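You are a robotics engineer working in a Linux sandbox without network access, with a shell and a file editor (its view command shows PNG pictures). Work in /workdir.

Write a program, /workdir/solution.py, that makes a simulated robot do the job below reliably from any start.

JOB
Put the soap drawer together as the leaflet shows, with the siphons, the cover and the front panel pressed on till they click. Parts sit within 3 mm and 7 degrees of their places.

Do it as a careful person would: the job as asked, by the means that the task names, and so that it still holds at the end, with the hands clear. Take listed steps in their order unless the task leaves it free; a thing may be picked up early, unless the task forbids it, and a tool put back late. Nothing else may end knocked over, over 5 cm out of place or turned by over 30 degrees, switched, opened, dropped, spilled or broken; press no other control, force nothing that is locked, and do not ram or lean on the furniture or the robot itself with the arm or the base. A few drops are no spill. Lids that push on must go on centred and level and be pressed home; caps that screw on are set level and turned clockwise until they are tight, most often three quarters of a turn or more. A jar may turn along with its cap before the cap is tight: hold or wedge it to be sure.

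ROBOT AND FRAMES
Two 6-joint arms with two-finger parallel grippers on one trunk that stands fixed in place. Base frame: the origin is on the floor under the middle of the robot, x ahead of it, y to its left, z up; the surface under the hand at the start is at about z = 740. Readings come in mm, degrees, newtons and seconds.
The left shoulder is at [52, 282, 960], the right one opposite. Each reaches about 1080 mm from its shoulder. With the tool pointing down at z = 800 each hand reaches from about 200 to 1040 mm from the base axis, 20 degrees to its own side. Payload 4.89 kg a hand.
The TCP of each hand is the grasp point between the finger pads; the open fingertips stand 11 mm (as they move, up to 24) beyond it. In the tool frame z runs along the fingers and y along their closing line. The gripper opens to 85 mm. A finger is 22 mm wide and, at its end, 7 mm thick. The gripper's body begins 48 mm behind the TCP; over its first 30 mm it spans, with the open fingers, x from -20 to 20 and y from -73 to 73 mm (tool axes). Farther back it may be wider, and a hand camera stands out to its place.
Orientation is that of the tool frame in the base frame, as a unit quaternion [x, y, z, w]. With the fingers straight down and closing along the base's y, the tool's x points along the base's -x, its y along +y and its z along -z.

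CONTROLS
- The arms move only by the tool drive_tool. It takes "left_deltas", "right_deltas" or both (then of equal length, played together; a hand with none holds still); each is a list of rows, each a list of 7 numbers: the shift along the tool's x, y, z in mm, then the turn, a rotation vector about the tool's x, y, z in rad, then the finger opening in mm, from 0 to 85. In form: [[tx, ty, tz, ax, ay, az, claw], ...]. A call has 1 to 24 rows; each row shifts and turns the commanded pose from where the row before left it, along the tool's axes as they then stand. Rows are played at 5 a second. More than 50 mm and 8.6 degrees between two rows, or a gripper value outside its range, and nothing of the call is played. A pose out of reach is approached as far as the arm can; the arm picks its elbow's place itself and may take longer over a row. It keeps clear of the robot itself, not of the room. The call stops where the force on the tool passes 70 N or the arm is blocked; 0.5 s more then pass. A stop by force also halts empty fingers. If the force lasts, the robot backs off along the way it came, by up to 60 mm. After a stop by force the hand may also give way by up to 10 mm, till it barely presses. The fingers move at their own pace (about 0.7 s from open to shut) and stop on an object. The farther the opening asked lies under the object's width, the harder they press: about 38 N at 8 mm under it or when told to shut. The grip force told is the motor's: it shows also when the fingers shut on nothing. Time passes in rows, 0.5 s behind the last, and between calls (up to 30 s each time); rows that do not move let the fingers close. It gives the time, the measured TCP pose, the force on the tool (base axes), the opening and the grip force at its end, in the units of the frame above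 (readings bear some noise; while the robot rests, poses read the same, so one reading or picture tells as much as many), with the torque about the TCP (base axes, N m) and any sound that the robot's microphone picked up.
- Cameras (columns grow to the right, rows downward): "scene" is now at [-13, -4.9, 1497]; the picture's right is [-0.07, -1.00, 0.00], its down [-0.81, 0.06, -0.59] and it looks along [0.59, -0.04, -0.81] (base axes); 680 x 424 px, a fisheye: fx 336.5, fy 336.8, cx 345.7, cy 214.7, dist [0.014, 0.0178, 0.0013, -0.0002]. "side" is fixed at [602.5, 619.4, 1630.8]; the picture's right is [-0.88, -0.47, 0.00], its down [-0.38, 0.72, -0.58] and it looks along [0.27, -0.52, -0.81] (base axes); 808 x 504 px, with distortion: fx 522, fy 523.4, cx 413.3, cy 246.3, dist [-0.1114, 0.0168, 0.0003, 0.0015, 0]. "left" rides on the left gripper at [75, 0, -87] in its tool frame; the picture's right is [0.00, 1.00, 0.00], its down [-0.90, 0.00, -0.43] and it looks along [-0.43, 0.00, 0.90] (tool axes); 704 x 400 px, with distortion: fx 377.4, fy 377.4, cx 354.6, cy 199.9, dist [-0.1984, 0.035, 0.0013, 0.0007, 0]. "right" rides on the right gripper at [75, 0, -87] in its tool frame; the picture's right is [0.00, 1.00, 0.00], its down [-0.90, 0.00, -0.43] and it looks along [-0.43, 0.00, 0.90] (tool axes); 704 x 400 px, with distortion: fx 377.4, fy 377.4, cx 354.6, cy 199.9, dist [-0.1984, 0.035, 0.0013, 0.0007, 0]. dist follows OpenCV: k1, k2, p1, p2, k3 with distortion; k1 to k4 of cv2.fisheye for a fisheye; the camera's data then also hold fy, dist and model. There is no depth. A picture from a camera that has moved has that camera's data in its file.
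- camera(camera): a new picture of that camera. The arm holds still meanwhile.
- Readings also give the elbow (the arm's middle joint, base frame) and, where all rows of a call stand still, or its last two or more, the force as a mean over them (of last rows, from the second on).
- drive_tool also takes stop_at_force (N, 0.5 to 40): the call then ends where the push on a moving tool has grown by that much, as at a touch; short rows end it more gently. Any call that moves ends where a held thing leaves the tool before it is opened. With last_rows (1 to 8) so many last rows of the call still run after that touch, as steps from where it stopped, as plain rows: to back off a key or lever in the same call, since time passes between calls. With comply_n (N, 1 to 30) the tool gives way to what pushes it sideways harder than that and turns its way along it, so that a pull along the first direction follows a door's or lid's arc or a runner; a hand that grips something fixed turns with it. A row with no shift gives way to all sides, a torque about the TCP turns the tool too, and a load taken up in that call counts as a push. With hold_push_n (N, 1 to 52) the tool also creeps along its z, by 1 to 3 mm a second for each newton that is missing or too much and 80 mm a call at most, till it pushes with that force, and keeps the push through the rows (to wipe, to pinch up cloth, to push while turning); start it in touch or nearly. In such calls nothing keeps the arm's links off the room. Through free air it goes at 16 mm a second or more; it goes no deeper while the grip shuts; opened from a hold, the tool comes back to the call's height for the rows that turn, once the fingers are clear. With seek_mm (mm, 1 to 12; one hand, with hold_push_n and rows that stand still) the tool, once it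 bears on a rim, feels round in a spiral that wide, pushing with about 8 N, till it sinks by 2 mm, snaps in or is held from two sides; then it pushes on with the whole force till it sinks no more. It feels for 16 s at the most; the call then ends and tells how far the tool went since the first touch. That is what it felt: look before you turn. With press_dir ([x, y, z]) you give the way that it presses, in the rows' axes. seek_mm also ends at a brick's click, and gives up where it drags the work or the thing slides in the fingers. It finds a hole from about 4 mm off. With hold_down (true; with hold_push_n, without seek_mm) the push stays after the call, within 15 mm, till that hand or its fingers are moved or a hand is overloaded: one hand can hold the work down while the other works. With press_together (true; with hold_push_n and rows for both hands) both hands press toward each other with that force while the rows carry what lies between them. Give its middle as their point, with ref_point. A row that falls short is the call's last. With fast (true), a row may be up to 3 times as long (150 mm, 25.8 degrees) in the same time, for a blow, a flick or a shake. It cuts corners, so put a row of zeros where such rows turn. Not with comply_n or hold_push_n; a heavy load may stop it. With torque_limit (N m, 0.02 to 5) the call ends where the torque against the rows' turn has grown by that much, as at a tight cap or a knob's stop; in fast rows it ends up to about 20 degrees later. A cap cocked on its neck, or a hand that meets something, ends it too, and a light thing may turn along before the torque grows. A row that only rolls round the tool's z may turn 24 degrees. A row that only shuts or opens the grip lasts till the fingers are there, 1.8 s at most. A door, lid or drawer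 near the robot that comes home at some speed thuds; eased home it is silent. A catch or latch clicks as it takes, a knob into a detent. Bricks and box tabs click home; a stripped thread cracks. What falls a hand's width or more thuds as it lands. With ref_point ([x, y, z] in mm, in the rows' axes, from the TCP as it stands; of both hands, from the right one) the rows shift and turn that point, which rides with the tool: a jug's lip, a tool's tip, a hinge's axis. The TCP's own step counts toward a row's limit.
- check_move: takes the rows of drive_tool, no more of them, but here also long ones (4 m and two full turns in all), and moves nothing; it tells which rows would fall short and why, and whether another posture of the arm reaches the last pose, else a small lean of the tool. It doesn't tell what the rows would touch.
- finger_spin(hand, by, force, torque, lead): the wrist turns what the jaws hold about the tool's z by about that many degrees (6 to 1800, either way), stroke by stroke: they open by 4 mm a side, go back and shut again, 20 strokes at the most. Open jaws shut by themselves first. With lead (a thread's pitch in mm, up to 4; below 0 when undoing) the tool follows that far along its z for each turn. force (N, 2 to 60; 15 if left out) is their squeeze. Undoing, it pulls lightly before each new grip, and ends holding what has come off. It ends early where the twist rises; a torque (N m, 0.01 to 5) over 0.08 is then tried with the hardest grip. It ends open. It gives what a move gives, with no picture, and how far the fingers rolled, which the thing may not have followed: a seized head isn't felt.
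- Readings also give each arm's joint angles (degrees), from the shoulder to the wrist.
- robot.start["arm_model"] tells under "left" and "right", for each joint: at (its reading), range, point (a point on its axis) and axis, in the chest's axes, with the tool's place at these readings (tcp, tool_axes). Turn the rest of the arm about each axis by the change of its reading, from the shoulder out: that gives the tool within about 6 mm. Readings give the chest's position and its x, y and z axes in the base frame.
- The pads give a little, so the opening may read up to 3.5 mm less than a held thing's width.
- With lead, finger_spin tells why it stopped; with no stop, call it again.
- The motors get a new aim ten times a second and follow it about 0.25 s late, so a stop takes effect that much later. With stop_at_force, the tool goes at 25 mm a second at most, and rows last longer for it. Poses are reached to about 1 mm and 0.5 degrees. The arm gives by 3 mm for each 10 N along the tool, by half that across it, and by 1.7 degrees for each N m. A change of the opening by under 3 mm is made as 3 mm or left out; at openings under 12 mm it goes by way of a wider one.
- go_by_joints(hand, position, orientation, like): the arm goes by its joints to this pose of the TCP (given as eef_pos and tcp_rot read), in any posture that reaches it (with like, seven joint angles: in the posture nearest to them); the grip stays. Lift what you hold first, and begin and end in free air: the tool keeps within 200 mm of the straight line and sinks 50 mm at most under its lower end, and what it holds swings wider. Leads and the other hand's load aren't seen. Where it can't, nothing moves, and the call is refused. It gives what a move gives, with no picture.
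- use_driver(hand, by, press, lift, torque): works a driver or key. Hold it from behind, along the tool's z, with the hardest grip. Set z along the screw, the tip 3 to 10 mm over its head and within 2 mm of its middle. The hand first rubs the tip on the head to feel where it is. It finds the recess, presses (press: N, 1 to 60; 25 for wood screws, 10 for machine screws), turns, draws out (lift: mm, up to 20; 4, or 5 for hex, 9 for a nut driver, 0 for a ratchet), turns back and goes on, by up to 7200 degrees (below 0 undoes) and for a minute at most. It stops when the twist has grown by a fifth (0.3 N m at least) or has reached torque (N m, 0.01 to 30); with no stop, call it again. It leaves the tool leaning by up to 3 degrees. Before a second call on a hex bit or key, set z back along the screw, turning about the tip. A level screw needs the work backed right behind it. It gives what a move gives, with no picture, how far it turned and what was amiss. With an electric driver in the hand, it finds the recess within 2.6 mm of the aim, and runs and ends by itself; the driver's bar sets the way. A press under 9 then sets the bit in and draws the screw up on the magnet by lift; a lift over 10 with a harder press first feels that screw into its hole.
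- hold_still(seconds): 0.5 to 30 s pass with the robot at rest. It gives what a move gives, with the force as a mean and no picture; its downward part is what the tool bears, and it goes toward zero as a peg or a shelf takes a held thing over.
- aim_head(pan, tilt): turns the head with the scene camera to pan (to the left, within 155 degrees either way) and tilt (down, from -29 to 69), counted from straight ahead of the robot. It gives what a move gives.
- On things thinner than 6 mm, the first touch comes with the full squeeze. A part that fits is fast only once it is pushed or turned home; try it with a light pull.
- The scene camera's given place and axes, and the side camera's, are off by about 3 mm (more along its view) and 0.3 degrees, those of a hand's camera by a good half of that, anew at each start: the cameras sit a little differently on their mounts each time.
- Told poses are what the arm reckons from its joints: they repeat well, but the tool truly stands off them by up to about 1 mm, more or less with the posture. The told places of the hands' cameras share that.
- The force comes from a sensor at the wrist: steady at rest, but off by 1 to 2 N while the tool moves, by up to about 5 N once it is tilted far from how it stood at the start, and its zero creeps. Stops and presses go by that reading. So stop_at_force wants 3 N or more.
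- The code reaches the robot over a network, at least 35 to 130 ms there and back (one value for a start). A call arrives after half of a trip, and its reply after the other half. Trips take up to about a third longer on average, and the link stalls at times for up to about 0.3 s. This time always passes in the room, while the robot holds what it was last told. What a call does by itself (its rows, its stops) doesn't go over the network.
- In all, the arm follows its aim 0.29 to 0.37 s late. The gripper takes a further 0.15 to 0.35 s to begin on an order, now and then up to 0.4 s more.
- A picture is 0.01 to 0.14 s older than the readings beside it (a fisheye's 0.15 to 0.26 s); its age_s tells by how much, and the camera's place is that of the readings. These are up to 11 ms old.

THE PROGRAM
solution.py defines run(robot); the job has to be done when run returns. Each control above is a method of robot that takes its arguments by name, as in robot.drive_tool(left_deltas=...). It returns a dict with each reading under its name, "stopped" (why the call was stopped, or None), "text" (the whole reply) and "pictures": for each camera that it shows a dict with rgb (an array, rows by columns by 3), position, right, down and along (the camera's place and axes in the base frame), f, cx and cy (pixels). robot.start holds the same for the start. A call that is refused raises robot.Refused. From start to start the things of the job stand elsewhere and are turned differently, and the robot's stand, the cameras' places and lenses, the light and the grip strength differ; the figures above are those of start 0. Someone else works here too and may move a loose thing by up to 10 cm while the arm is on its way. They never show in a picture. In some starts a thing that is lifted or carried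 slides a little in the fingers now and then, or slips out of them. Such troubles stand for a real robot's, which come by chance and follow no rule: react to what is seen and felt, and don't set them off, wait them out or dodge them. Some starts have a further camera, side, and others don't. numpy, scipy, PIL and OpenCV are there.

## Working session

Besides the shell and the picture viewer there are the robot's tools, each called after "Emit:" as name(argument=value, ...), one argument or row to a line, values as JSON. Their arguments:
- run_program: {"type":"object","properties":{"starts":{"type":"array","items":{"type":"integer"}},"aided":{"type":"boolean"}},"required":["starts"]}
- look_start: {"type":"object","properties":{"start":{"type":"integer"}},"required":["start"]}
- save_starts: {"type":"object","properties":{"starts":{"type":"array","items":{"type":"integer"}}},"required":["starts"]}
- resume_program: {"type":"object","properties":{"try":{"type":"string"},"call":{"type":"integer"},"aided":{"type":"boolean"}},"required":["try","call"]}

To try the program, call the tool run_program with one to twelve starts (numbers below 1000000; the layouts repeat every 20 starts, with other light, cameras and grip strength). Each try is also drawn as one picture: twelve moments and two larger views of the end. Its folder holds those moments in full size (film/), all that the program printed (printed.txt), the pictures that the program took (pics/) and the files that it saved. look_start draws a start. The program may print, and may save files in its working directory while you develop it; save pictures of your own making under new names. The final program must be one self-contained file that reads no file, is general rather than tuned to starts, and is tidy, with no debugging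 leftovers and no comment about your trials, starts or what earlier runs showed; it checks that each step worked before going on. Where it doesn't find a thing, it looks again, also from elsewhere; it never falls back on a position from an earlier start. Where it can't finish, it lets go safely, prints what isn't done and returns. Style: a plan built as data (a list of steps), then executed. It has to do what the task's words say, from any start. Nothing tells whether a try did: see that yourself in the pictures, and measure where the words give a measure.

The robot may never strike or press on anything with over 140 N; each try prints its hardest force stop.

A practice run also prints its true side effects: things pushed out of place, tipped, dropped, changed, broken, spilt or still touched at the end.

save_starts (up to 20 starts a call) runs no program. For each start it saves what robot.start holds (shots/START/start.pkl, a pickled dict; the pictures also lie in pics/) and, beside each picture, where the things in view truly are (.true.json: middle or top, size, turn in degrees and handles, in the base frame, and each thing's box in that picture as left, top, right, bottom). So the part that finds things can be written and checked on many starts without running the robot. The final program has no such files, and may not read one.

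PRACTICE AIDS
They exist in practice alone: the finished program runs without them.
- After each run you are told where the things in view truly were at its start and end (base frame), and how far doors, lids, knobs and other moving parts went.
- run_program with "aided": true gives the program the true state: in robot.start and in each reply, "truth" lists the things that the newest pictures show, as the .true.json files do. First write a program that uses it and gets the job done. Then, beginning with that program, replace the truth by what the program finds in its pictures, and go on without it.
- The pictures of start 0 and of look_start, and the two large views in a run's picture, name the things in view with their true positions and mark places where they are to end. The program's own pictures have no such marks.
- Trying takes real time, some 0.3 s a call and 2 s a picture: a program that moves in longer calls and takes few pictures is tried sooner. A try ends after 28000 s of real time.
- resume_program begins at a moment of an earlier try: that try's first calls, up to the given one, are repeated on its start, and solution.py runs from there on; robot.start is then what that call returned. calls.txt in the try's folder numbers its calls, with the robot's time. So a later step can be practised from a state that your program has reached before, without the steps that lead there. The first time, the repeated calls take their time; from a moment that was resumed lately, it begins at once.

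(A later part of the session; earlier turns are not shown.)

View /workdir/v/a.jpg

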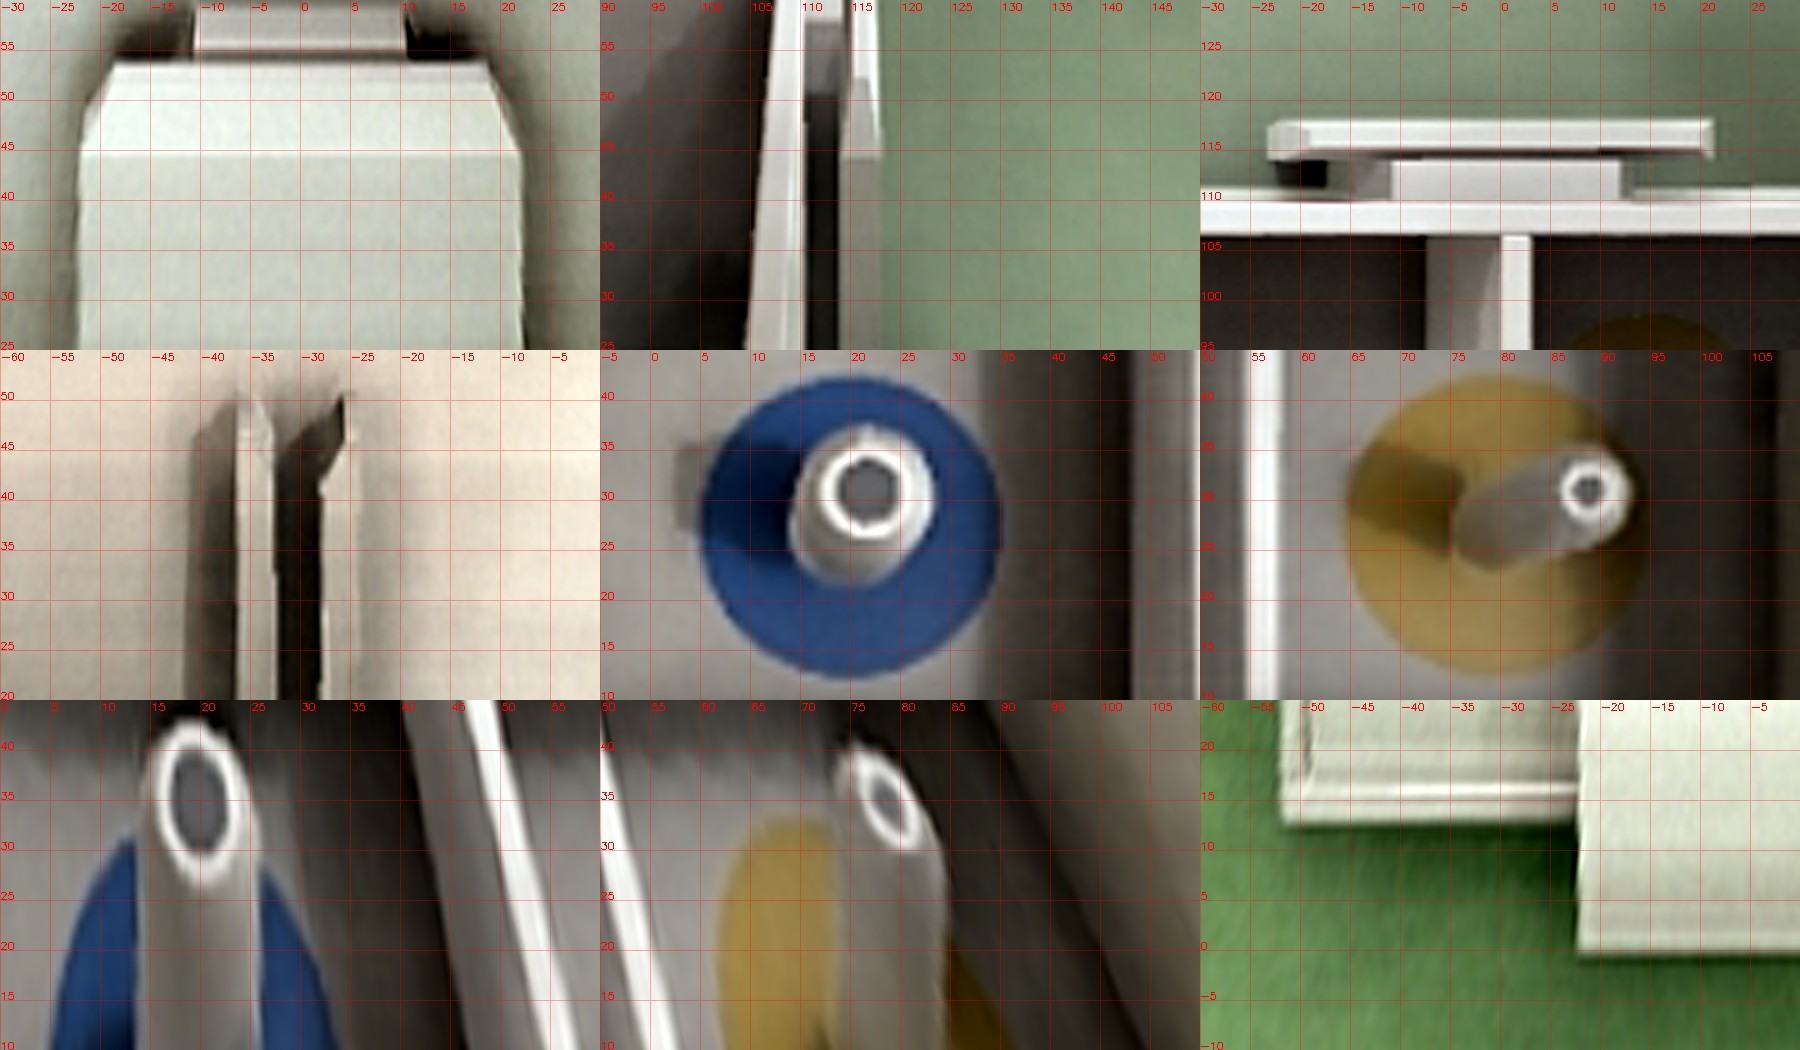

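```bash
cd /workdir && ls -la . dev dev/src && cat dev/src/10_geometry.py
```

```text
.:
total 40
drwxr-xr-x  8 agent agent 4096 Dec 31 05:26 .
drwxr-xr-x 22 root  root  4096 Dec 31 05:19 ..
drwxr-xr-x  3 agent agent 4096 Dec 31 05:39 dev
drwxr-xr-x  2 agent agent 4096 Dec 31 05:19 pics
drwxr-xr-x 24 agent agent 4096 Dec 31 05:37 runs
drwxr-xr-x 22 agent agent 4096 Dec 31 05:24 shots
-rw-r--r--  1 agent agent 2604 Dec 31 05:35 solution.py
drwxr-xr-x  3 agent agent 4096 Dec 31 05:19 start0
-rw-r--r--  1 agent agent  686 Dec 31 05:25 tool_truth.py
drwxr-xr-x  2 agent agent 4096 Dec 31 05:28 v

dev:
total 48
drwxr-xr-x 3 agent agent 4096 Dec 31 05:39 .
drwxr-xr-x 8 agent agent 4096 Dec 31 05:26 ..
-rw-r--r-- 1 agent agent 2106 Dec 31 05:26 base0.py
-rw-r--r-- 1 agent agent 2195 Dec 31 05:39 dbg.py
-rw-r--r-- 1 agent agent 1237 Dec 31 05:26 e1.py
-rw-r--r-- 1 agent agent 2479 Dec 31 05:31 e2.py
-rw-r--r-- 1 agent agent  498 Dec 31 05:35 e3.py
-rw-r--r-- 1 agent agent 1298 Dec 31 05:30 meas.py
-rw-r--r-- 1 agent agent  682 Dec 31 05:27 mont.py
drwxr-xr-x 2 agent agent 4096 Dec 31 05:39 src
-rw-r--r-- 1 agent agent 1410 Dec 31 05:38 t_col.py
-rw-r--r-- 1 agent agent 1464 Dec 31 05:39 t_geo.py

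dev/src:
total 28
drwxr-xr-x 2 agent agent 4096 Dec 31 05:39 .
drwxr-xr-x 3 agent agent 4096 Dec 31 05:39 ..
-rw-r--r-- 1 agent agent 6288 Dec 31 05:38 10_geometry.py
-rw-r--r-- 1 agent agent 8947 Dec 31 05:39 30_view.py
import itertools
from dataclasses import dataclass, field

import cv2
import numpy as np
from scipy import ndimage
from scipy.spatial.transform import Rotation

# ----------------------------------------------------------------------------
# Poses (4 x 4 matrices, mm)
# ----------------------------------------------------------------------------

X, Y, Z = np.eye(3)
TABLE_Z = 740.0


def unit(v):
    return v / np.maximum(np.linalg.norm(v, axis=-1, keepdims=True), 1e-9)


def pose(rotation, position):
    T = np.eye(4)
    T[:3, :3], T[:3, 3] = rotation, position
    return T


def shift(*position):
    return pose(np.eye(3), np.ravel(position))


def turn(axis, degrees):
    return pose(cv2.Rodrigues(unit(np.asarray(axis, float)) * np.radians(degrees))[0], 0)


def twist(d):
    """The pose given by a shift (mm) and a rotation vector (degrees)."""
    return pose(cv2.Rodrigues(np.radians(d[3:]))[0], d[:3])


def inverse(T):
    return pose(T[:3, :3].T, -T[:3, :3].T @ T[:3, 3])


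def carry(T, points):
    return np.asarray(points) @ T[:3, :3].T + T[:3, 3]


def rotation_vector(T):
    return Rotation.from_matrix(T[:3, :3]).as_rotvec()


def angle_between(a, b):
    return float(np.degrees(np.arccos(np.clip(unit(a) @ unit(b), -1, 1))))


def turn_onto(a, b):
    """The smallest turn that takes direction a to direction b."""
    axis = np.cross(a, b)
    return turn(axis if np.linalg.norm(axis) > 1e-9 else X, angle_between(a, b))


def heading(v):
    return float(np.degrees(np.arctan2(v[1], v[0])))


def spread(low, high, step):
    """Middles of equal pieces, about one step long, that fill a range."""
    n = max(1, int(round((high - low) / step)))
    return low + (np.arange(n) + 0.5) * (high - low) / n


class Shape:
    """A rigid body made of boxes (x0, x1, y0, y1, z0, z1) and of upright
    cylinders (x, y, radius, z0, z1)."""

    def __init__(self, boxes=(), cylinders=(), step=3.0):
        boxes = np.array(boxes, float).reshape(-1, 3, 2)
        self.low, self.high = boxes[..., 0], boxes[..., 1]
        self.cylinders = np.array(cylinders, float).reshape(-1, 5)
        self.step = step
        edges = np.array([*self._box_edges(), *self._round_edges()])
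        point, a, b = edges.transpose(1, 0, 2)
        beside = [self.distance(point + 0.2 * d) for d in (a + b, a - b, b - a)]
        self.edges = edges[np.min(beside, axis=0) > 0.05]
        self.points = self.edges[:, 0]
        self.middle = (self.points.min(0) + self.points.max(0)) / 2
        self.radius = np.linalg.norm(self.points - self.middle, axis=1).max()

    def _box_edges(self):
        axes = np.eye(3)
        for ends in zip(self.low, self.high):
            for i, s, t in itertools.product(range(3), (0, 1), (0, 1)):
                j, k = (i + 1) % 3, (i + 2) % 3
                for v in spread(ends[0][i], ends[1][i], self.step):
                    point = v * axes[i] + ends[s][j] * axes[j] + ends[t][k] * axes[k]
                    yield point, (2 * s - 1) * axes[j], (2 * t - 1) * axes[k]

    def _round_edges(self):
        for x, y, radius, z0, z1 in self.cylinders:
            for a in spread(0, 2 * np.pi, self.step / radius):
                out = np.array([np.cos(a), np.sin(a), 0])
                yield [x, y, z0] + radius * out, out, -Z
                yield [x, y, z1] + radius * out, out, Z

    def distance(self, points):
        """Signed distance of points from the body."""
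        p = points[..., None, :]
        x, y, radius, z0, z1 = self.cylinders.T
        beyond_box = np.maximum(self.low - p, p - self.high)
        beyond_round = np.stack([np.hypot(p[..., 0] - x, p[..., 1] - y) - radius,
                                 np.maximum(z0 - p[..., 2], p[..., 2] - z1)], -1)
        each = [np.linalg.norm(np.maximum(d, 0), axis=-1) + np.minimum(d.max(-1), 0)
                for d in (beyond_box, beyond_round)]
        return np.concatenate(each, -1).min(-1)

    def cuts(self, starts, ends):
        """Which of the segments pass through the body."""
        p, d = starts[:, None], (ends - starts)[:, None] + 1e-9
        t0, t1 = (self.low - p) / d, (self.high - p) / d
        enter, leave = np.minimum(t0, t1).max(-1), np.maximum(t0, t1).min(-1)
        hit = (np.maximum(enter, 0) < np.minimum(leave, 1)).any(-1)
        x, y, radius, z0, z1 = self.cylinders.T
        px, py, square = p[..., 0] - x, p[..., 1] - y, d[..., 0] ** 2 + d[..., 1] ** 2
        mid = -(px * d[..., 0] + py * d[..., 1]) / square
        half = np.sqrt(np.maximum(mid ** 2 - (px ** 2 + py ** 2 - radius ** 2) / square, 0))
        t0, t1 = (z0 - p[..., 2]) / d[..., 2], (z1 - p[..., 2]) / d[..., 2]
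        enter = np.maximum(np.maximum(np.minimum(t0, t1), mid - half), 0)
        leave = np.minimum(np.minimum(np.maximum(t0, t1), mid + half), 1)
        return hit | (enter < leave).any(-1)

    def visible_edges(self, eye, up):
        """Edge points that an eye sees: each with its direction, the way into its
        visible face, and whether it borders a top face or lies on the outline."""
        point, a, b = self.edges.transpose(1, 0, 2)
        to_eye = unit(eye - point)
        sees_a, sees_b = (a * to_eye).sum(1) > 0, (b * to_eye).sum(1) > 0
        take_a = (sees_a & (~sees_b | (a @ up > b @ up)))[:, None]
        face, inward = np.where(take_a, a, b), -np.where(take_a, b, a)
        rows = [np.column_stack([point, np.cross(a, b), inward, a + b, face @ up > 0.6,
                                 sees_a != sees_b])[sees_a | sees_b]]
        for x, y, radius, z0, z1 in self.cylinders:
            away = np.hypot(eye[0] - x, eye[1] - y)
            for side in (-1, 1) if away > 1.5 * radius else ():
                angle = np.arctan2(eye[1] - y, eye[0] - x) + side * np.arccos(radius / away)
                out = np.array([np.cos(angle), np.sin(angle), 0])
                rows.append([[*([x, y, z] + radius * out), *Z, *-out, *out, 0, 1]
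                             for z in spread(z0, z1, self.step)])
        rows = np.vstack(rows)
        rows = rows[~self.cuts(rows[:, :3] + 0.3 * rows[:, 9:12], eye)]
        outside = rows[:, :3] + 0.3 * rows[:, 9:12]
        outline = (rows[:, 13] > 0) & ~self.cuts(outside, 4 * outside - 3 * eye)
        return rows[:, :3], rows[:, 3:6], rows[:, 6:9], rows[:, 12] > 0, outline
```

```bash
cd /workdir && cat dev/src/30_view.py && cat dev/dbg.py && cat dev/base0.py
```

```text
# ----------------------------------------------------------------------------
# Pictures, and fitting the models to them
# ----------------------------------------------------------------------------

def sample(image, pixels, outside=None):
    """An image's values at an array of (column, row) places."""
    flat = pixels.reshape(-1, 2).astype(np.float32)
    grid = np.resize(flat, (len(flat) // 1000 + 1, 1000, 2))
    border = cv2.BORDER_REPLICATE if outside is None else cv2.BORDER_CONSTANT
    values = cv2.remap(image, grid, None, cv2.INTER_LINEAR, borderMode=border,
                       borderValue=outside or 0)
    channels = image.shape[2:]
    return values.reshape(-1, *channels)[:len(flat)].reshape(pixels.shape[:-1] + channels)


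class View:
    """One picture: its camera, its colour classes and what the robot hides in it."""

    def __init__(self, picture, offset=0.0, robot_balls=(), table_hue=None):
        self.eye = np.array(picture["position"], float) + offset
        u, _, v = np.linalg.svd([picture["right"], picture["down"], picture["along"]])
        self.axes = u @ v
        self.focal = np.array([picture["f"], picture.get("fy", picture["f"])])
        self.centre = np.array([picture["cx"], picture["cy"]])
        self.lens = np.append(picture.get("dist", []), np.zeros(5))[:5]
        self.fisheye = picture.get("model") == "fisheye"
        self.rgb = np.asarray(picture["rgb"], np.float32)
        self._classify(table_hue)
        self._draw_robot(np.reshape(robot_balls, (-1, 4)))

    def project(self, points):
        q = (points - self.eye) @ self.axes.T
        xy = q[..., :2] / np.maximum(q[..., 2:], 1.0)
        square = (xy ** 2).sum(-1, keepdims=True) + 1e-12
        if self.fisheye:
            angle = np.arctan(np.sqrt(square))
            xy = xy / np.sqrt(square) * angle * np.polyval([*self.lens[3::-1], 1], angle ** 2)
        else:
            k1, k2, p1, p2, k3 = self.lens
            square, skew = np.minimum(square, 3.0), np.array([p2, p1])
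            xy = (xy * (np.polyval([k3, k2, k1, 1], square) + 2 * (xy @ skew)[..., None])
                  + square * skew)
        return xy * self.focal + self.centre

    def _classify(self, table_hue):
        """Soft masks of the colours, each judged against the table's own hue."""
        logs = np.log(cv2.GaussianBlur(self.rgb, (0, 0), 0.8) + 8)
        level = logs.mean(-1)
        hue = logs - level[..., None]
        if table_hue is None:
            spots = np.array(list(itertools.product(range(450, 950, 10), range(-400, 400, 10),
                                                    [TABLE_Z])))
            pixels = self.project(spots)
            lit = sample(level, pixels, 0) > np.percentile(level, 25)
            table_hue = np.median(sample(hue, pixels[lit]), axis=0)
        self.table_hue = table_hue
        hue -= table_hue
        self.table = np.abs(hue).max(-1) < 0.035
        self.level = level - np.median(level[self.table] if self.table.any() else level)
        r, g, b = hue.transpose(2, 0, 1)
        classes = {
            "pale": ((r + b) / 2 - g + 0.05 * self.level - 0.025) / 0.06
                    - np.maximum(np.abs(r - b) - 0.18, 0) * 12,
            "blue": (b - r - 0.25) / 0.25,
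            "yellow": (g - b - 0.2) / 0.2,
            "wood": np.minimum((r - b - 0.1) / 0.12, (0.4 - g + b) / 0.1),
            "dark": (0.05 - self.level) / 0.3,
        }
        self.classes = {name: np.clip(value, 0, 1) for name, value in classes.items()}

    def _draw_robot(self, balls):
        self.free_range = np.full(self.level.shape, 1e4, np.float32)
        depth = (balls[:, :3] - self.eye) @ self.axes[2]
        reach = np.linalg.norm(balls[:, :3] - self.eye, axis=1)
        shown = (depth > 0.45 * reach) & (reach > 1.5 * balls[:, 3])
        ring = np.linspace(0, 2 * np.pi, 12, endpoint=False)[:, None]
        for i in sorted(np.flatnonzero(shown), key=lambda i: balls[i, 3] - reach[i]):
            ray = unit(balls[i, :3] - self.eye)
            u = unit(np.cross(ray, self.axes[1]))
            rim = balls[i, :3] + balls[i, 3] * (np.cos(ring) * u + np.sin(ring) * np.cross(ray, u))
            cv2.fillConvexPoly(self.free_range, np.rint(self.project(rim)).astype(np.int32),
                               float(reach[i] - balls[i, 3]))
        self.free_range = cv2.erode(self.free_range, np.ones((5, 5), np.uint8))

    def sees(self, points, covers=()):
        """Which points lie in the picture, behind neither the robot nor a cover (shape, pose)."""
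        seen = (sample(self.free_range, self.project(points), 0)
                > np.linalg.norm(points - self.eye, axis=-1))
        for shape, T in covers:
            seen &= ~shape.cuts(carry(inverse(T), points), carry(inverse(T), self.eye))
        return seen


def edge_profiles(thing, T, frame, view, covers, offsets):
    """Across each visible edge point of a thing: how much each pixel offset looks like
    that edge, and how far the point moves with each of the six motions in the frame."""
    to_thing = inverse(T)
    point, along, inward, top, outline = thing.shape.visible_edges(carry(to_thing, view.eye),
                                                                  to_thing[:3, 2])
    used = view.sees(carry(T, point), covers) & (outline | (top & (thing.shading > 0)))
    point, top, outline = carry(T, point[used]), top[used, None], outline[used, None]
    pixel = view.project(point)

    def moved(by):
        return view.project(point + by) - pixel

    tangent = unit(moved(0.1 * along[used] @ T[:3, :3].T))
    normal = tangent[:, ::-1] * [1, -1]
    normal *= -np.sign((normal * moved(0.1 * inward[used] @ T[:3, :3].T)).sum(1, keepdims=True))
    axes = frame[:3, :3].T
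    motions = [*axes, *(np.radians(np.cross(axis, point - frame[:3, 3])) for axis in axes)]
    slopes = np.column_stack([10 * (moved(0.1 * m) * normal).sum(1) for m in motions])

    line = pixel[:, None] + offsets[:, None] * normal[:, None]
    colour = np.mean([sample(view.rgb, line + side * tangent[:, None])
                      for side in (-2, -1, 0, 1, 2)], axis=0)
    fall = -ndimage.gaussian_filter1d(colour, 1.3, axis=1, order=1, mode="nearest")
    fall *= 40 / (colour.mean((1, 2), keepdims=True) + 30)
    lighter = fall.mean(-1)
    shading = np.where(top & thing.bright_top, lighter, 0.5 * np.abs(lighter))
    return np.maximum(thing.shading * shading + outline * (fall @ thing.tint), 0), slopes


@dataclass
class Fit:
    pose: np.ndarray
    support: float = 0.0  # share of the visible edge points that the pictures bear out
    count: int = 0        # number of those points


def fit(thing, guess, views, frame, doubt, covers=(), reaches=(14, 6, 4, 4)):
    """Fit a thing's edges to pictures. doubt gives the standard errors of the guess:
    three shifts (mm) and three turns (degrees) in the frame."""
    doubt, d = np.array(doubt, float), np.zeros(6)
    in_frame = inverse(frame) @ guess
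    for reach in reaches:
        offsets = np.arange(-reach, reach + 0.1, 0.5)
        found = [edge_profiles(thing, frame @ twist(d) @ in_frame, frame @ shift(d[:3]), view,
                               covers, offsets) for view in views]
        response, slopes = (np.vstack(each) for each in zip(*found))
        if len(response) < 12:
            return Fit(guess)
        strength = response / (response + 0.6)
        step = np.zeros(6)
        if reach > 8:
            tries = np.random.default_rng(0).normal(size=(4000, 6)) * doubt
            tries *= np.linspace(0, 1, len(tries))[:, None] ** 0.3
            blurred = ndimage.gaussian_filter1d(ndimage.maximum_filter1d(strength, 3), 3.0)
            index = np.clip(np.rint((tries @ slopes.T + reach) * 2), 0, len(offsets) - 1)
            score = blurred[np.arange(len(slopes)), index.astype(int)].mean(1)
            step = tries[np.argmax(score - 0.002 * ((tries / doubt) ** 2).sum(1))]
        before, here, after = response[:, :-2], response[:, 1:-1], response[:, 2:]
        peak = (here > before) & (here >= after) & (here > 0.15)
        place = offsets[1:-1] + peak * 0.25 * (after - before) / np.maximum(
            2 * here - before - after, 1e-6)
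        strength = strength[:, 1:-1] * peak
        for width in np.geomspace(min(reach / 3, 2.5), 0.8, 6):
            near = np.exp(-0.5 * ((place - (slopes @ step)[:, None]) / width) ** 2)
            weight = strength ** 2 * near
            weight /= weight.sum(1, keepdims=True) + 0.08
            weight /= width ** 2 * max(1.0, len(slopes) / 150)
            matrix = slopes.T @ (slopes * weight.sum(1, keepdims=True)) + np.diag(doubt ** -2)
            step = np.linalg.solve(matrix, slopes.T @ (weight * place).sum(1) - d / doubt ** 2)
        d += step
    agrees = np.abs(place - (slopes @ step)[:, None]) < 1.3
    support = np.minimum((strength * agrees).max(1) / 0.4, 1).mean()
    return Fit(frame @ twist(d) @ in_frame, float(support), len(slopes))


import json,glob,sys,pickle
sys.path.insert(0,'/workdir')
np.set_printoptions(precision=2,suppress=True,linewidth=200)
def loadpic(f):
    d=json.load(open(f.replace('.png','.json'))); d['rgb']=cv2.imread(f)[...,::-1].copy(); return d
def six(T): return np.r_[T[:3,3],np.degrees(rotation_vector(T))]
def overlay(view,items,sc=2,crop=None,pad=20,allp=False):
    im=cv2.resize(view.rgb[...,::-1].astype(np.uint8),None,fx=sc,fy=sc,interpolation=cv2.INTER_CUBIC); U=[]
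    for shape,T in items:
        p,al,inw,top,out=shape.visible_edges(carry(inverse(T),view.eye),inverse(T)[:3,2]); P=carry(T,p); ok=view.sees(P); u=(view.project(P)+.5)*sc-.5; U.append(u)
        for a,o,t,l in zip(u,ok,top,out):
            if abs(a).max()<1e4: cv2.circle(im,(int(a[0]*8),int(a[1]*8)),8,(0,0,255) if o and (t or l) else (255,0,255) if o else (0,200,200),-1,cv2.LINE_AA,3)
    if crop:
        c=(U[0].min(0)+U[0].max(0))/2; im=cv2.getRectSubPix(im,crop,(float(c[0]),float(c[1])))
    return im
def grid(ims,cols,out='/workdir/v/a.jpg'):
    h=max(i.shape[0] for i in ims);w=max(i.shape[1] for i in ims)
    ims=[cv2.copyMakeBorder(i,0,h-i.shape[0],0,w-i.shape[1],0) for i in ims]
    while len(ims)%cols: ims.append(np.zeros_like(ims[0]))
    cv2.imwrite(out,np.vstack([np.hstack(ims[i:i+cols]) for i in range(0,len(ims),cols)]),[cv2.IMWRITE_JPEG_QUALITY,90])
def ortho(view,T,o,u,v,ur,vr,s,g=5,gamma=1):
    U,V=np.meshgrid(np.arange(ur[0],ur[1],1/s),np.arange(vr[1],vr[0],-1/s))
    m=view.project(carry(T,np.array(o)+U[...,None]*u+V[...,None]*v)).astype(np.float32)
    im=cv2.remap(view.rgb[...,::-1].copy(),m[...,0],m[...,1],cv2.INTER_CUBIC); lo,hi=np.percentile(im,[.5,99.8]); im=(255*((im-lo)/(hi-lo)).clip(0,1)**gamma).astype(np.uint8); ov=im.copy()
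    A=range(int(np.ceil(ur[0]/g))*g,ur[1],g);B=range(int(np.ceil(vr[0]/g))*g,vr[1],g)
    for a in A: x=int((a-ur[0])*s); cv2.line(ov,(x,0),(x,9999),(0,0,255),1)
    for a in B: y=int((vr[1]-a)*s); cv2.line(ov,(0,y),(9999,y),(0,0,255),1)
    im=cv2.addWeighted(im,.7,ov,.3,0)
    for a in A: cv2.putText(im,str(a),(int((a-ur[0])*s)+1,10),0,.35,(0,0,255),1)
    for a in B: cv2.putText(im,str(a),(0,int((vr[1]-a)*s)-1),0,.35,(0,0,255),1)
    return im
import numpy as np, cv2, pickle
from scipy.spatial.transform import Rotation as Rot
DOWN = np.diag([-1.0, 1.0, -1.0])
def rot(axis, deg):
    a = np.asarray(axis, float); return Rot.from_rotvec(a/np.linalg.norm(a)*np.radians(deg)).as_matrix()
def rz(d): return rot([0,0,1], d)
def ry(d): return rot([0,1,0], d)
def rx(d): return rot([1,0,0], d)
CAM = np.array([75.,0,-87]); CAMDIR=np.array([-0.43,0,0.903])
class Arm:
    def __init__(s, robot, name):
        s.robot, s.name = robot, name; s.take(robot.start); s.claw = 85
    def take(s, r):
        n=s.name; s.r=r
        s.p=np.array(r[n+'_eef_pos']); s.R=Rot.from_quat(r[n+'_tcp_rot']).as_matrix()
        s.f=np.array(r[n+'_force']); s.gap=r[n+'_finger_gap']; s.q=r[n+'_joint angles']
    def rows(s, p, R, step=40, turn=7.5):
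        rv=Rot.from_matrix(s.R.T@R).as_rotvec()
        n=int(max(1,np.ceil(np.linalg.norm(p-s.p)/step),np.ceil(np.degrees(np.linalg.norm(rv))/turn)))
        out=[];Rc=s.R
        for i in range(n):
            out.append([float(x) for x in (*(Rc.T@(p-s.p)/n),*(rv/n),s.claw)]); Rc=Rc@Rot.from_rotvec(rv/n).as_matrix()
        return out
    def drive(s, rows, **k):
        r=s.robot.drive_tool(**{s.name+'_deltas':rows},**k); s.take(r); return r
    def go(s,p=None,R=None,step=40,turn=7.5,**k):
        p=s.p if p is None else np.array(p,float); R=s.R if R is None else R
        rows=s.rows(p,R,step,turn)
        for i in range(0,len(rows),24):
            r=s.drive(rows[i:i+24],**k)
            if r['stopped']: print('STOP',r['stopped']); break
        print(s.name,'go',p.round(1),'err',(s.p-p).round(1),np.degrees(Rot.from_matrix(s.R@R.T).as_rotvec()).round(2),s.q,s.f)
        return r
    def grip(s,c,n=1):
        s.claw=c; return s.drive([[0,0,0,0,0,0,c]]*n)
    def pic(s):
        r=s.robot.camera(camera=s.name); return r['pictures'][s.name]
    def view(s,target,yaw,pitch,dist):
        "camera looks at target; pitch = angle of view from straight down"
        R=rz(yaw)@ry(-(pitch-25.5))@DOWN
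        c=np.array(target)-R@CAMDIR*dist
        s.go(c-R@CAM,R); s.grip(s.claw,1)
        return s.pic()
```

```bash
cd /workdir && cat dev/t_geo.py && cat dev/e2.py && cat dev/e3.py && cat tool_truth.py && cat dev/mont.py
```

```text
for f in ['src/10_geometry.py','src/30_view.py','dbg.py']: exec(open(f).read())
from types import SimpleNamespace as NS
w=2.5
D=NS(shape=Shape([(-110,110,-56,56,0,2.5),(-110,110,-56,-56+w,0,55),(-110,110,56-w,56,0,55),(-110,-110+w,-56,56,0,55),(110-w,110,-56,56,0,55),(-110,110,-1.25,1.25,0,55),(-11.25,-8.75,0,56,0,55)],step=3),shading=1,bright_top=True,tint=np.array([1,-2,1.]))
T0=shift(702,104,740)@turn(Z,-123)@shift(-4,0,0)
V={};TT={}
hue=View(loadpic('../runs/002_start6/pics/000_left.png')).table_hue
for r,ns in (('002',(24,28,31,35,39,42,47,51)),('003',(59,62,67,70,74,77,81))):
    for n in ns:
        v=V[n]=View(loadpic(f'../runs/{r}_start6/pics/{n:03d}_left.png'),table_hue=hue)
        v.free_range[cv2.dilate((v.rgb.max(-1)<50).astype(np.uint8),np.ones((25,25)))>0]=0
        F=fit(D,T0,[v],T0,[3,3,2,.5,.5,1]); TT[n]=F.pose
        if __name__=='__main__': print(n,six(inverse(T0)@F.pose),round(F.support,2),F.count)
if __name__=='__main__':
  grid([ortho(V[62],TT[62],[118,0,0],Y,Z,(-30,30),(25,60),10),ortho(V[67],TT[67],[0,-22,0],X,Z,(90,150),(25,60),10),ortho(V[70],TT[70],[0,0,47],Y,X,(-30,30),(95,130),10),
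  ortho(V[74],TT[74],[0,-6.25,0],X,Z,(-60,0),(20,55),10),ortho(V[39],TT[39],[0,0,2.5],X,Y,(-5,55),(10,45),10),ortho(V[39],TT[39],[0,0,2.5],X,Y,(50,110),(10,45),10),
  ortho(V[42],TT[42],[0,27.5,0],X,Z,(0,60),(10,45),10),ortho(V[42],TT[42],[0,27.5,0],X,Z,(50,110),(10,45),10),ortho(V[62],TT[62],[118,0,0],Y,Z,(-60,0),(-10,25),10)],3)
def run(robot):
    L,R=Arm(robot,'left'),Arm(robot,'right')
    def show(a,t,Rt,tag): print(tag,(a.p-t).round(2),np.degrees(Rot.from_matrix(a.R@Rt.T).as_rotvec()).round(2),a.r['time_s'],a.f,a.r.get(a.name+'_mean force'))
    for t in ([480,250,850.],[470,200,830.]):
        t=np.array(t); L.go(t,DOWN)
        for i in range(2): L.grip(85); show(L,t,DOWN,'still')
        for i in range(4): L.drive(L.rows(t,DOWN)); show(L,t,DOWN,'corr')
        for i in range(3): L.drive([[0,0,5,0,0,0,85]]); t=t-[0,0,5]; show(L,t,DOWN,'blind5')
    for c in (85,50,24,13,0):
        L.grip(c); L.go([470,200,775],DOWN)
        r=L.drive([[0,0,1.5,0,0,0,c]]*24,stop_at_force=4); print('touch',c,L.gap,L.p,L.f,r['stopped'])
        L.go([470,200,800],DOWN); L.pic()
    L.go([470,200,900],DOWN); L.grip(85)
    Rd=rz(-123); o=np.array([702,104,740.])-Rd[:,0]*4
    L.view(o+Rd@[114,0,45],57,25,150)
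    L.view(o+Rd@[114,0,45],57,50,170)
    L.go(L.p+[0,0,60])
    L.view(o+Rd@[116,0,45],-33,55,170)
    L.view(o+Rd@[116,0,45],-33,10,150)
    L.view(o+Rd@[-30,0,45],-33,45,155)
    L.view(o+Rd@[-30,-28,45],-33,15,145)
    L.view(o+Rd@[50,28,35],-33,30,160)
    L.go([480,300,1000],DOWN)
    # cover
    R.grip(40); R.go([704,-182,850],rz(-58)@DOWN); R.go([704,-182,775],rz(-58)@DOWN,step=15); R.grip(0,3); print('cover gap',R.gap,R.r['right_gripper_force']); R.pic()
    R.go(R.p+[0,0,150]); R.grip(0,3); print(R.r['right_mean force']); R.pic()
    Rh=rx(70)@rz(-90)@DOWN; ph=np.array([500,-30,1000.])
    R.go(ph,Rh); R.pic()
    def peek(target,Rl,dist):
        c=np.array(target)-Rl@CAMDIR*dist; L.go(c-Rl@CAM,Rl); L.grip(85); L.pic()
    c=ph+Rh[:,2]*30
    peek(c,rx(-75)@rz(-25)@DOWN,185); peek(c,rx(-35)@rz(-70)@DOWN,185); peek(c,rx(-65)@rz(-80)@DOWN,170)
    L.go([480,300,1050],DOWN)
    R.go([704,-182,900],rz(-58)@DOWN); R.go([704,-182,775],rz(-58)@DOWN,step=15); R.grip(40); R.go(R.p+[0,0,150])
    # panel
    Rp=rz(-53)@DOWN
    R.grip(60); R.go([566,-220,900],Rp); R.go([566,-220,812],Rp,step=15); R.grip(0,3); print('panel gap',R.gap,R.r['right_gripper_force'],R.r['right_mean force']); R.pic()
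    R.go(R.p+[0,0,150]); R.grip(0,3); print(R.r['right_mean force']); R.pic()
    ph=np.array([500,-60,1000.]);R.go(ph,Rh); R.pic()
    c=ph+Rh[:,2]*72
    peek(c,rx(-75)@rz(-25)@DOWN,175); peek(c,rx(-65)@rz(-80)@DOWN,160); peek(c,rx(-84)@rz(-88)@DOWN,150)
    L.go([480,300,1050],DOWN)
    R.go([566,-220,900],Rp); R.go([566,-220,812],Rp,step=15); R.grip(60); R.go(R.p+[0,0,150])
def run(robot):
    L,R=Arm(robot,'left'),Arm(robot,'right')
    Rv=ry(10)@DOWN
    for a,s in ((L,1),(R,-1)):
        a.go(np.array([590,s*190,1220])-Rv@CAM,Rv); a.pic(); a.grip(0)
    L.pic(); R.pic()
    r=robot.aim_head(pan=0,tilt=42); print(list(r['pictures'])); r=robot.camera(camera='scene'); print(r['truth'])
    for a,s in ((L,1),(R,-1)):
        Rv=rz(-s*35)@DOWN
        a.go(np.array([480,s*380,1200])-Rv@CAM,Rv)
    L.pic(); R.pic(); r=robot.camera(camera='scene'); print(r['truth'])
import json,glob,pickle
def truth(s):
    T={}
    for f in sorted(glob.glob(f'/workdir/shots/{s}/pics/*.true.json')):
        for t in json.load(open(f))['things']: T[t['name']]=t
    return T
if __name__=='__main__':
  for s in range(20):
    d=pickle.load(open(f'shots/{s}/start.pkl','rb'))
    print(s,list(d['pictures']),d['left_eef_pos'],d['right_eef_pos'],d['chest position'],d['head pan, tilt'],[ (p['rgb'].shape[:2],p['f']) for p in d['pictures'].values()])
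    for n,t in sorted(truth(s).items()): print('    ',n.ljust(20),t['centre'],t['size'],t['yaw'],t['tilt'],t['foot_top_z'],{k:v for k,v in t.items() if k not in('name','centre','size','yaw','tilt','foot_top_z','box')})
import sys,cv2,numpy as np,glob
# mont.py out cols scale files...
out,cols,sc=sys.argv[1],int(sys.argv[2]),float(sys.argv[3]); fs=sys.argv[4:]
ims=[]
for f in fs:
    im=cv2.imread(f); im=cv2.resize(im,None,fx=sc,fy=sc,interpolation=cv2.INTER_CUBIC if sc>1 else cv2.INTER_AREA)
    cv2.putText(im,'/'.join(f.split('/')[-3::2])[-32:],(3,12),0,0.4,(0,0,255),1); ims.append(im)
h=max(i.shape[0] for i in ims);w=max(i.shape[1] for i in ims)
ims=[cv2.copyMakeBorder(i,0,h-i.shape[0],0,w-i.shape[1],0) for i in ims]
while len(ims)%cols: ims.append(np.zeros_like(ims[0]))
cv2.imwrite(out,np.vstack([np.hstack(ims[i:i+cols]) for i in range(0,len(ims),cols)]),[cv2.IMWRITE_JPEG_QUALITY,92])
```

```bash
cd /workdir && ls runs/002_start6/pics | head -80 | tr '\n' ' '; python3 dev/mont.py v/a.jpg 2 1 runs/002_start6/pics/{056,060,063,067,070}_left.png runs/002_start6/pics/{076,080,083}_right.png; python3 dev/mont.py v/b.jpg 2 1 runs/003_start6/pics/{098,101,105,127,130,133}_left.png runs/002_start6/pics/{092,096}_right.png
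```

```text
000_left.json 000_left.png 000_right.json 000_right.png 000_scene.json 000_scene.png 000_side.json 000_side.png 006_left.json 006_left.png 009_left.json 009_left.png 013_left.json 013_left.png 016_left.json 016_left.png 020_left.json 020_left.png 024_left.json 024_left.png 028_left.json 028_left.png 031_left.json 031_left.png 035_left.json 035_left.png 039_left.json 039_left.png 042_left.json 042_left.png 047_left.json 047_left.png 051_left.json 051_left.png 056_left.json 056_left.png 060_left.json 060_left.png 063_left.json 063_left.png 067_left.json 067_left.png 070_left.json 070_left.png 076_right.json 076_right.png 080_right.json 080_right.png 083_right.json 083_right.png 087_right.json 087_right.png 092_right.json 092_right.png 096_right.json 096_right.png 099_right.json 099_right.png 
```

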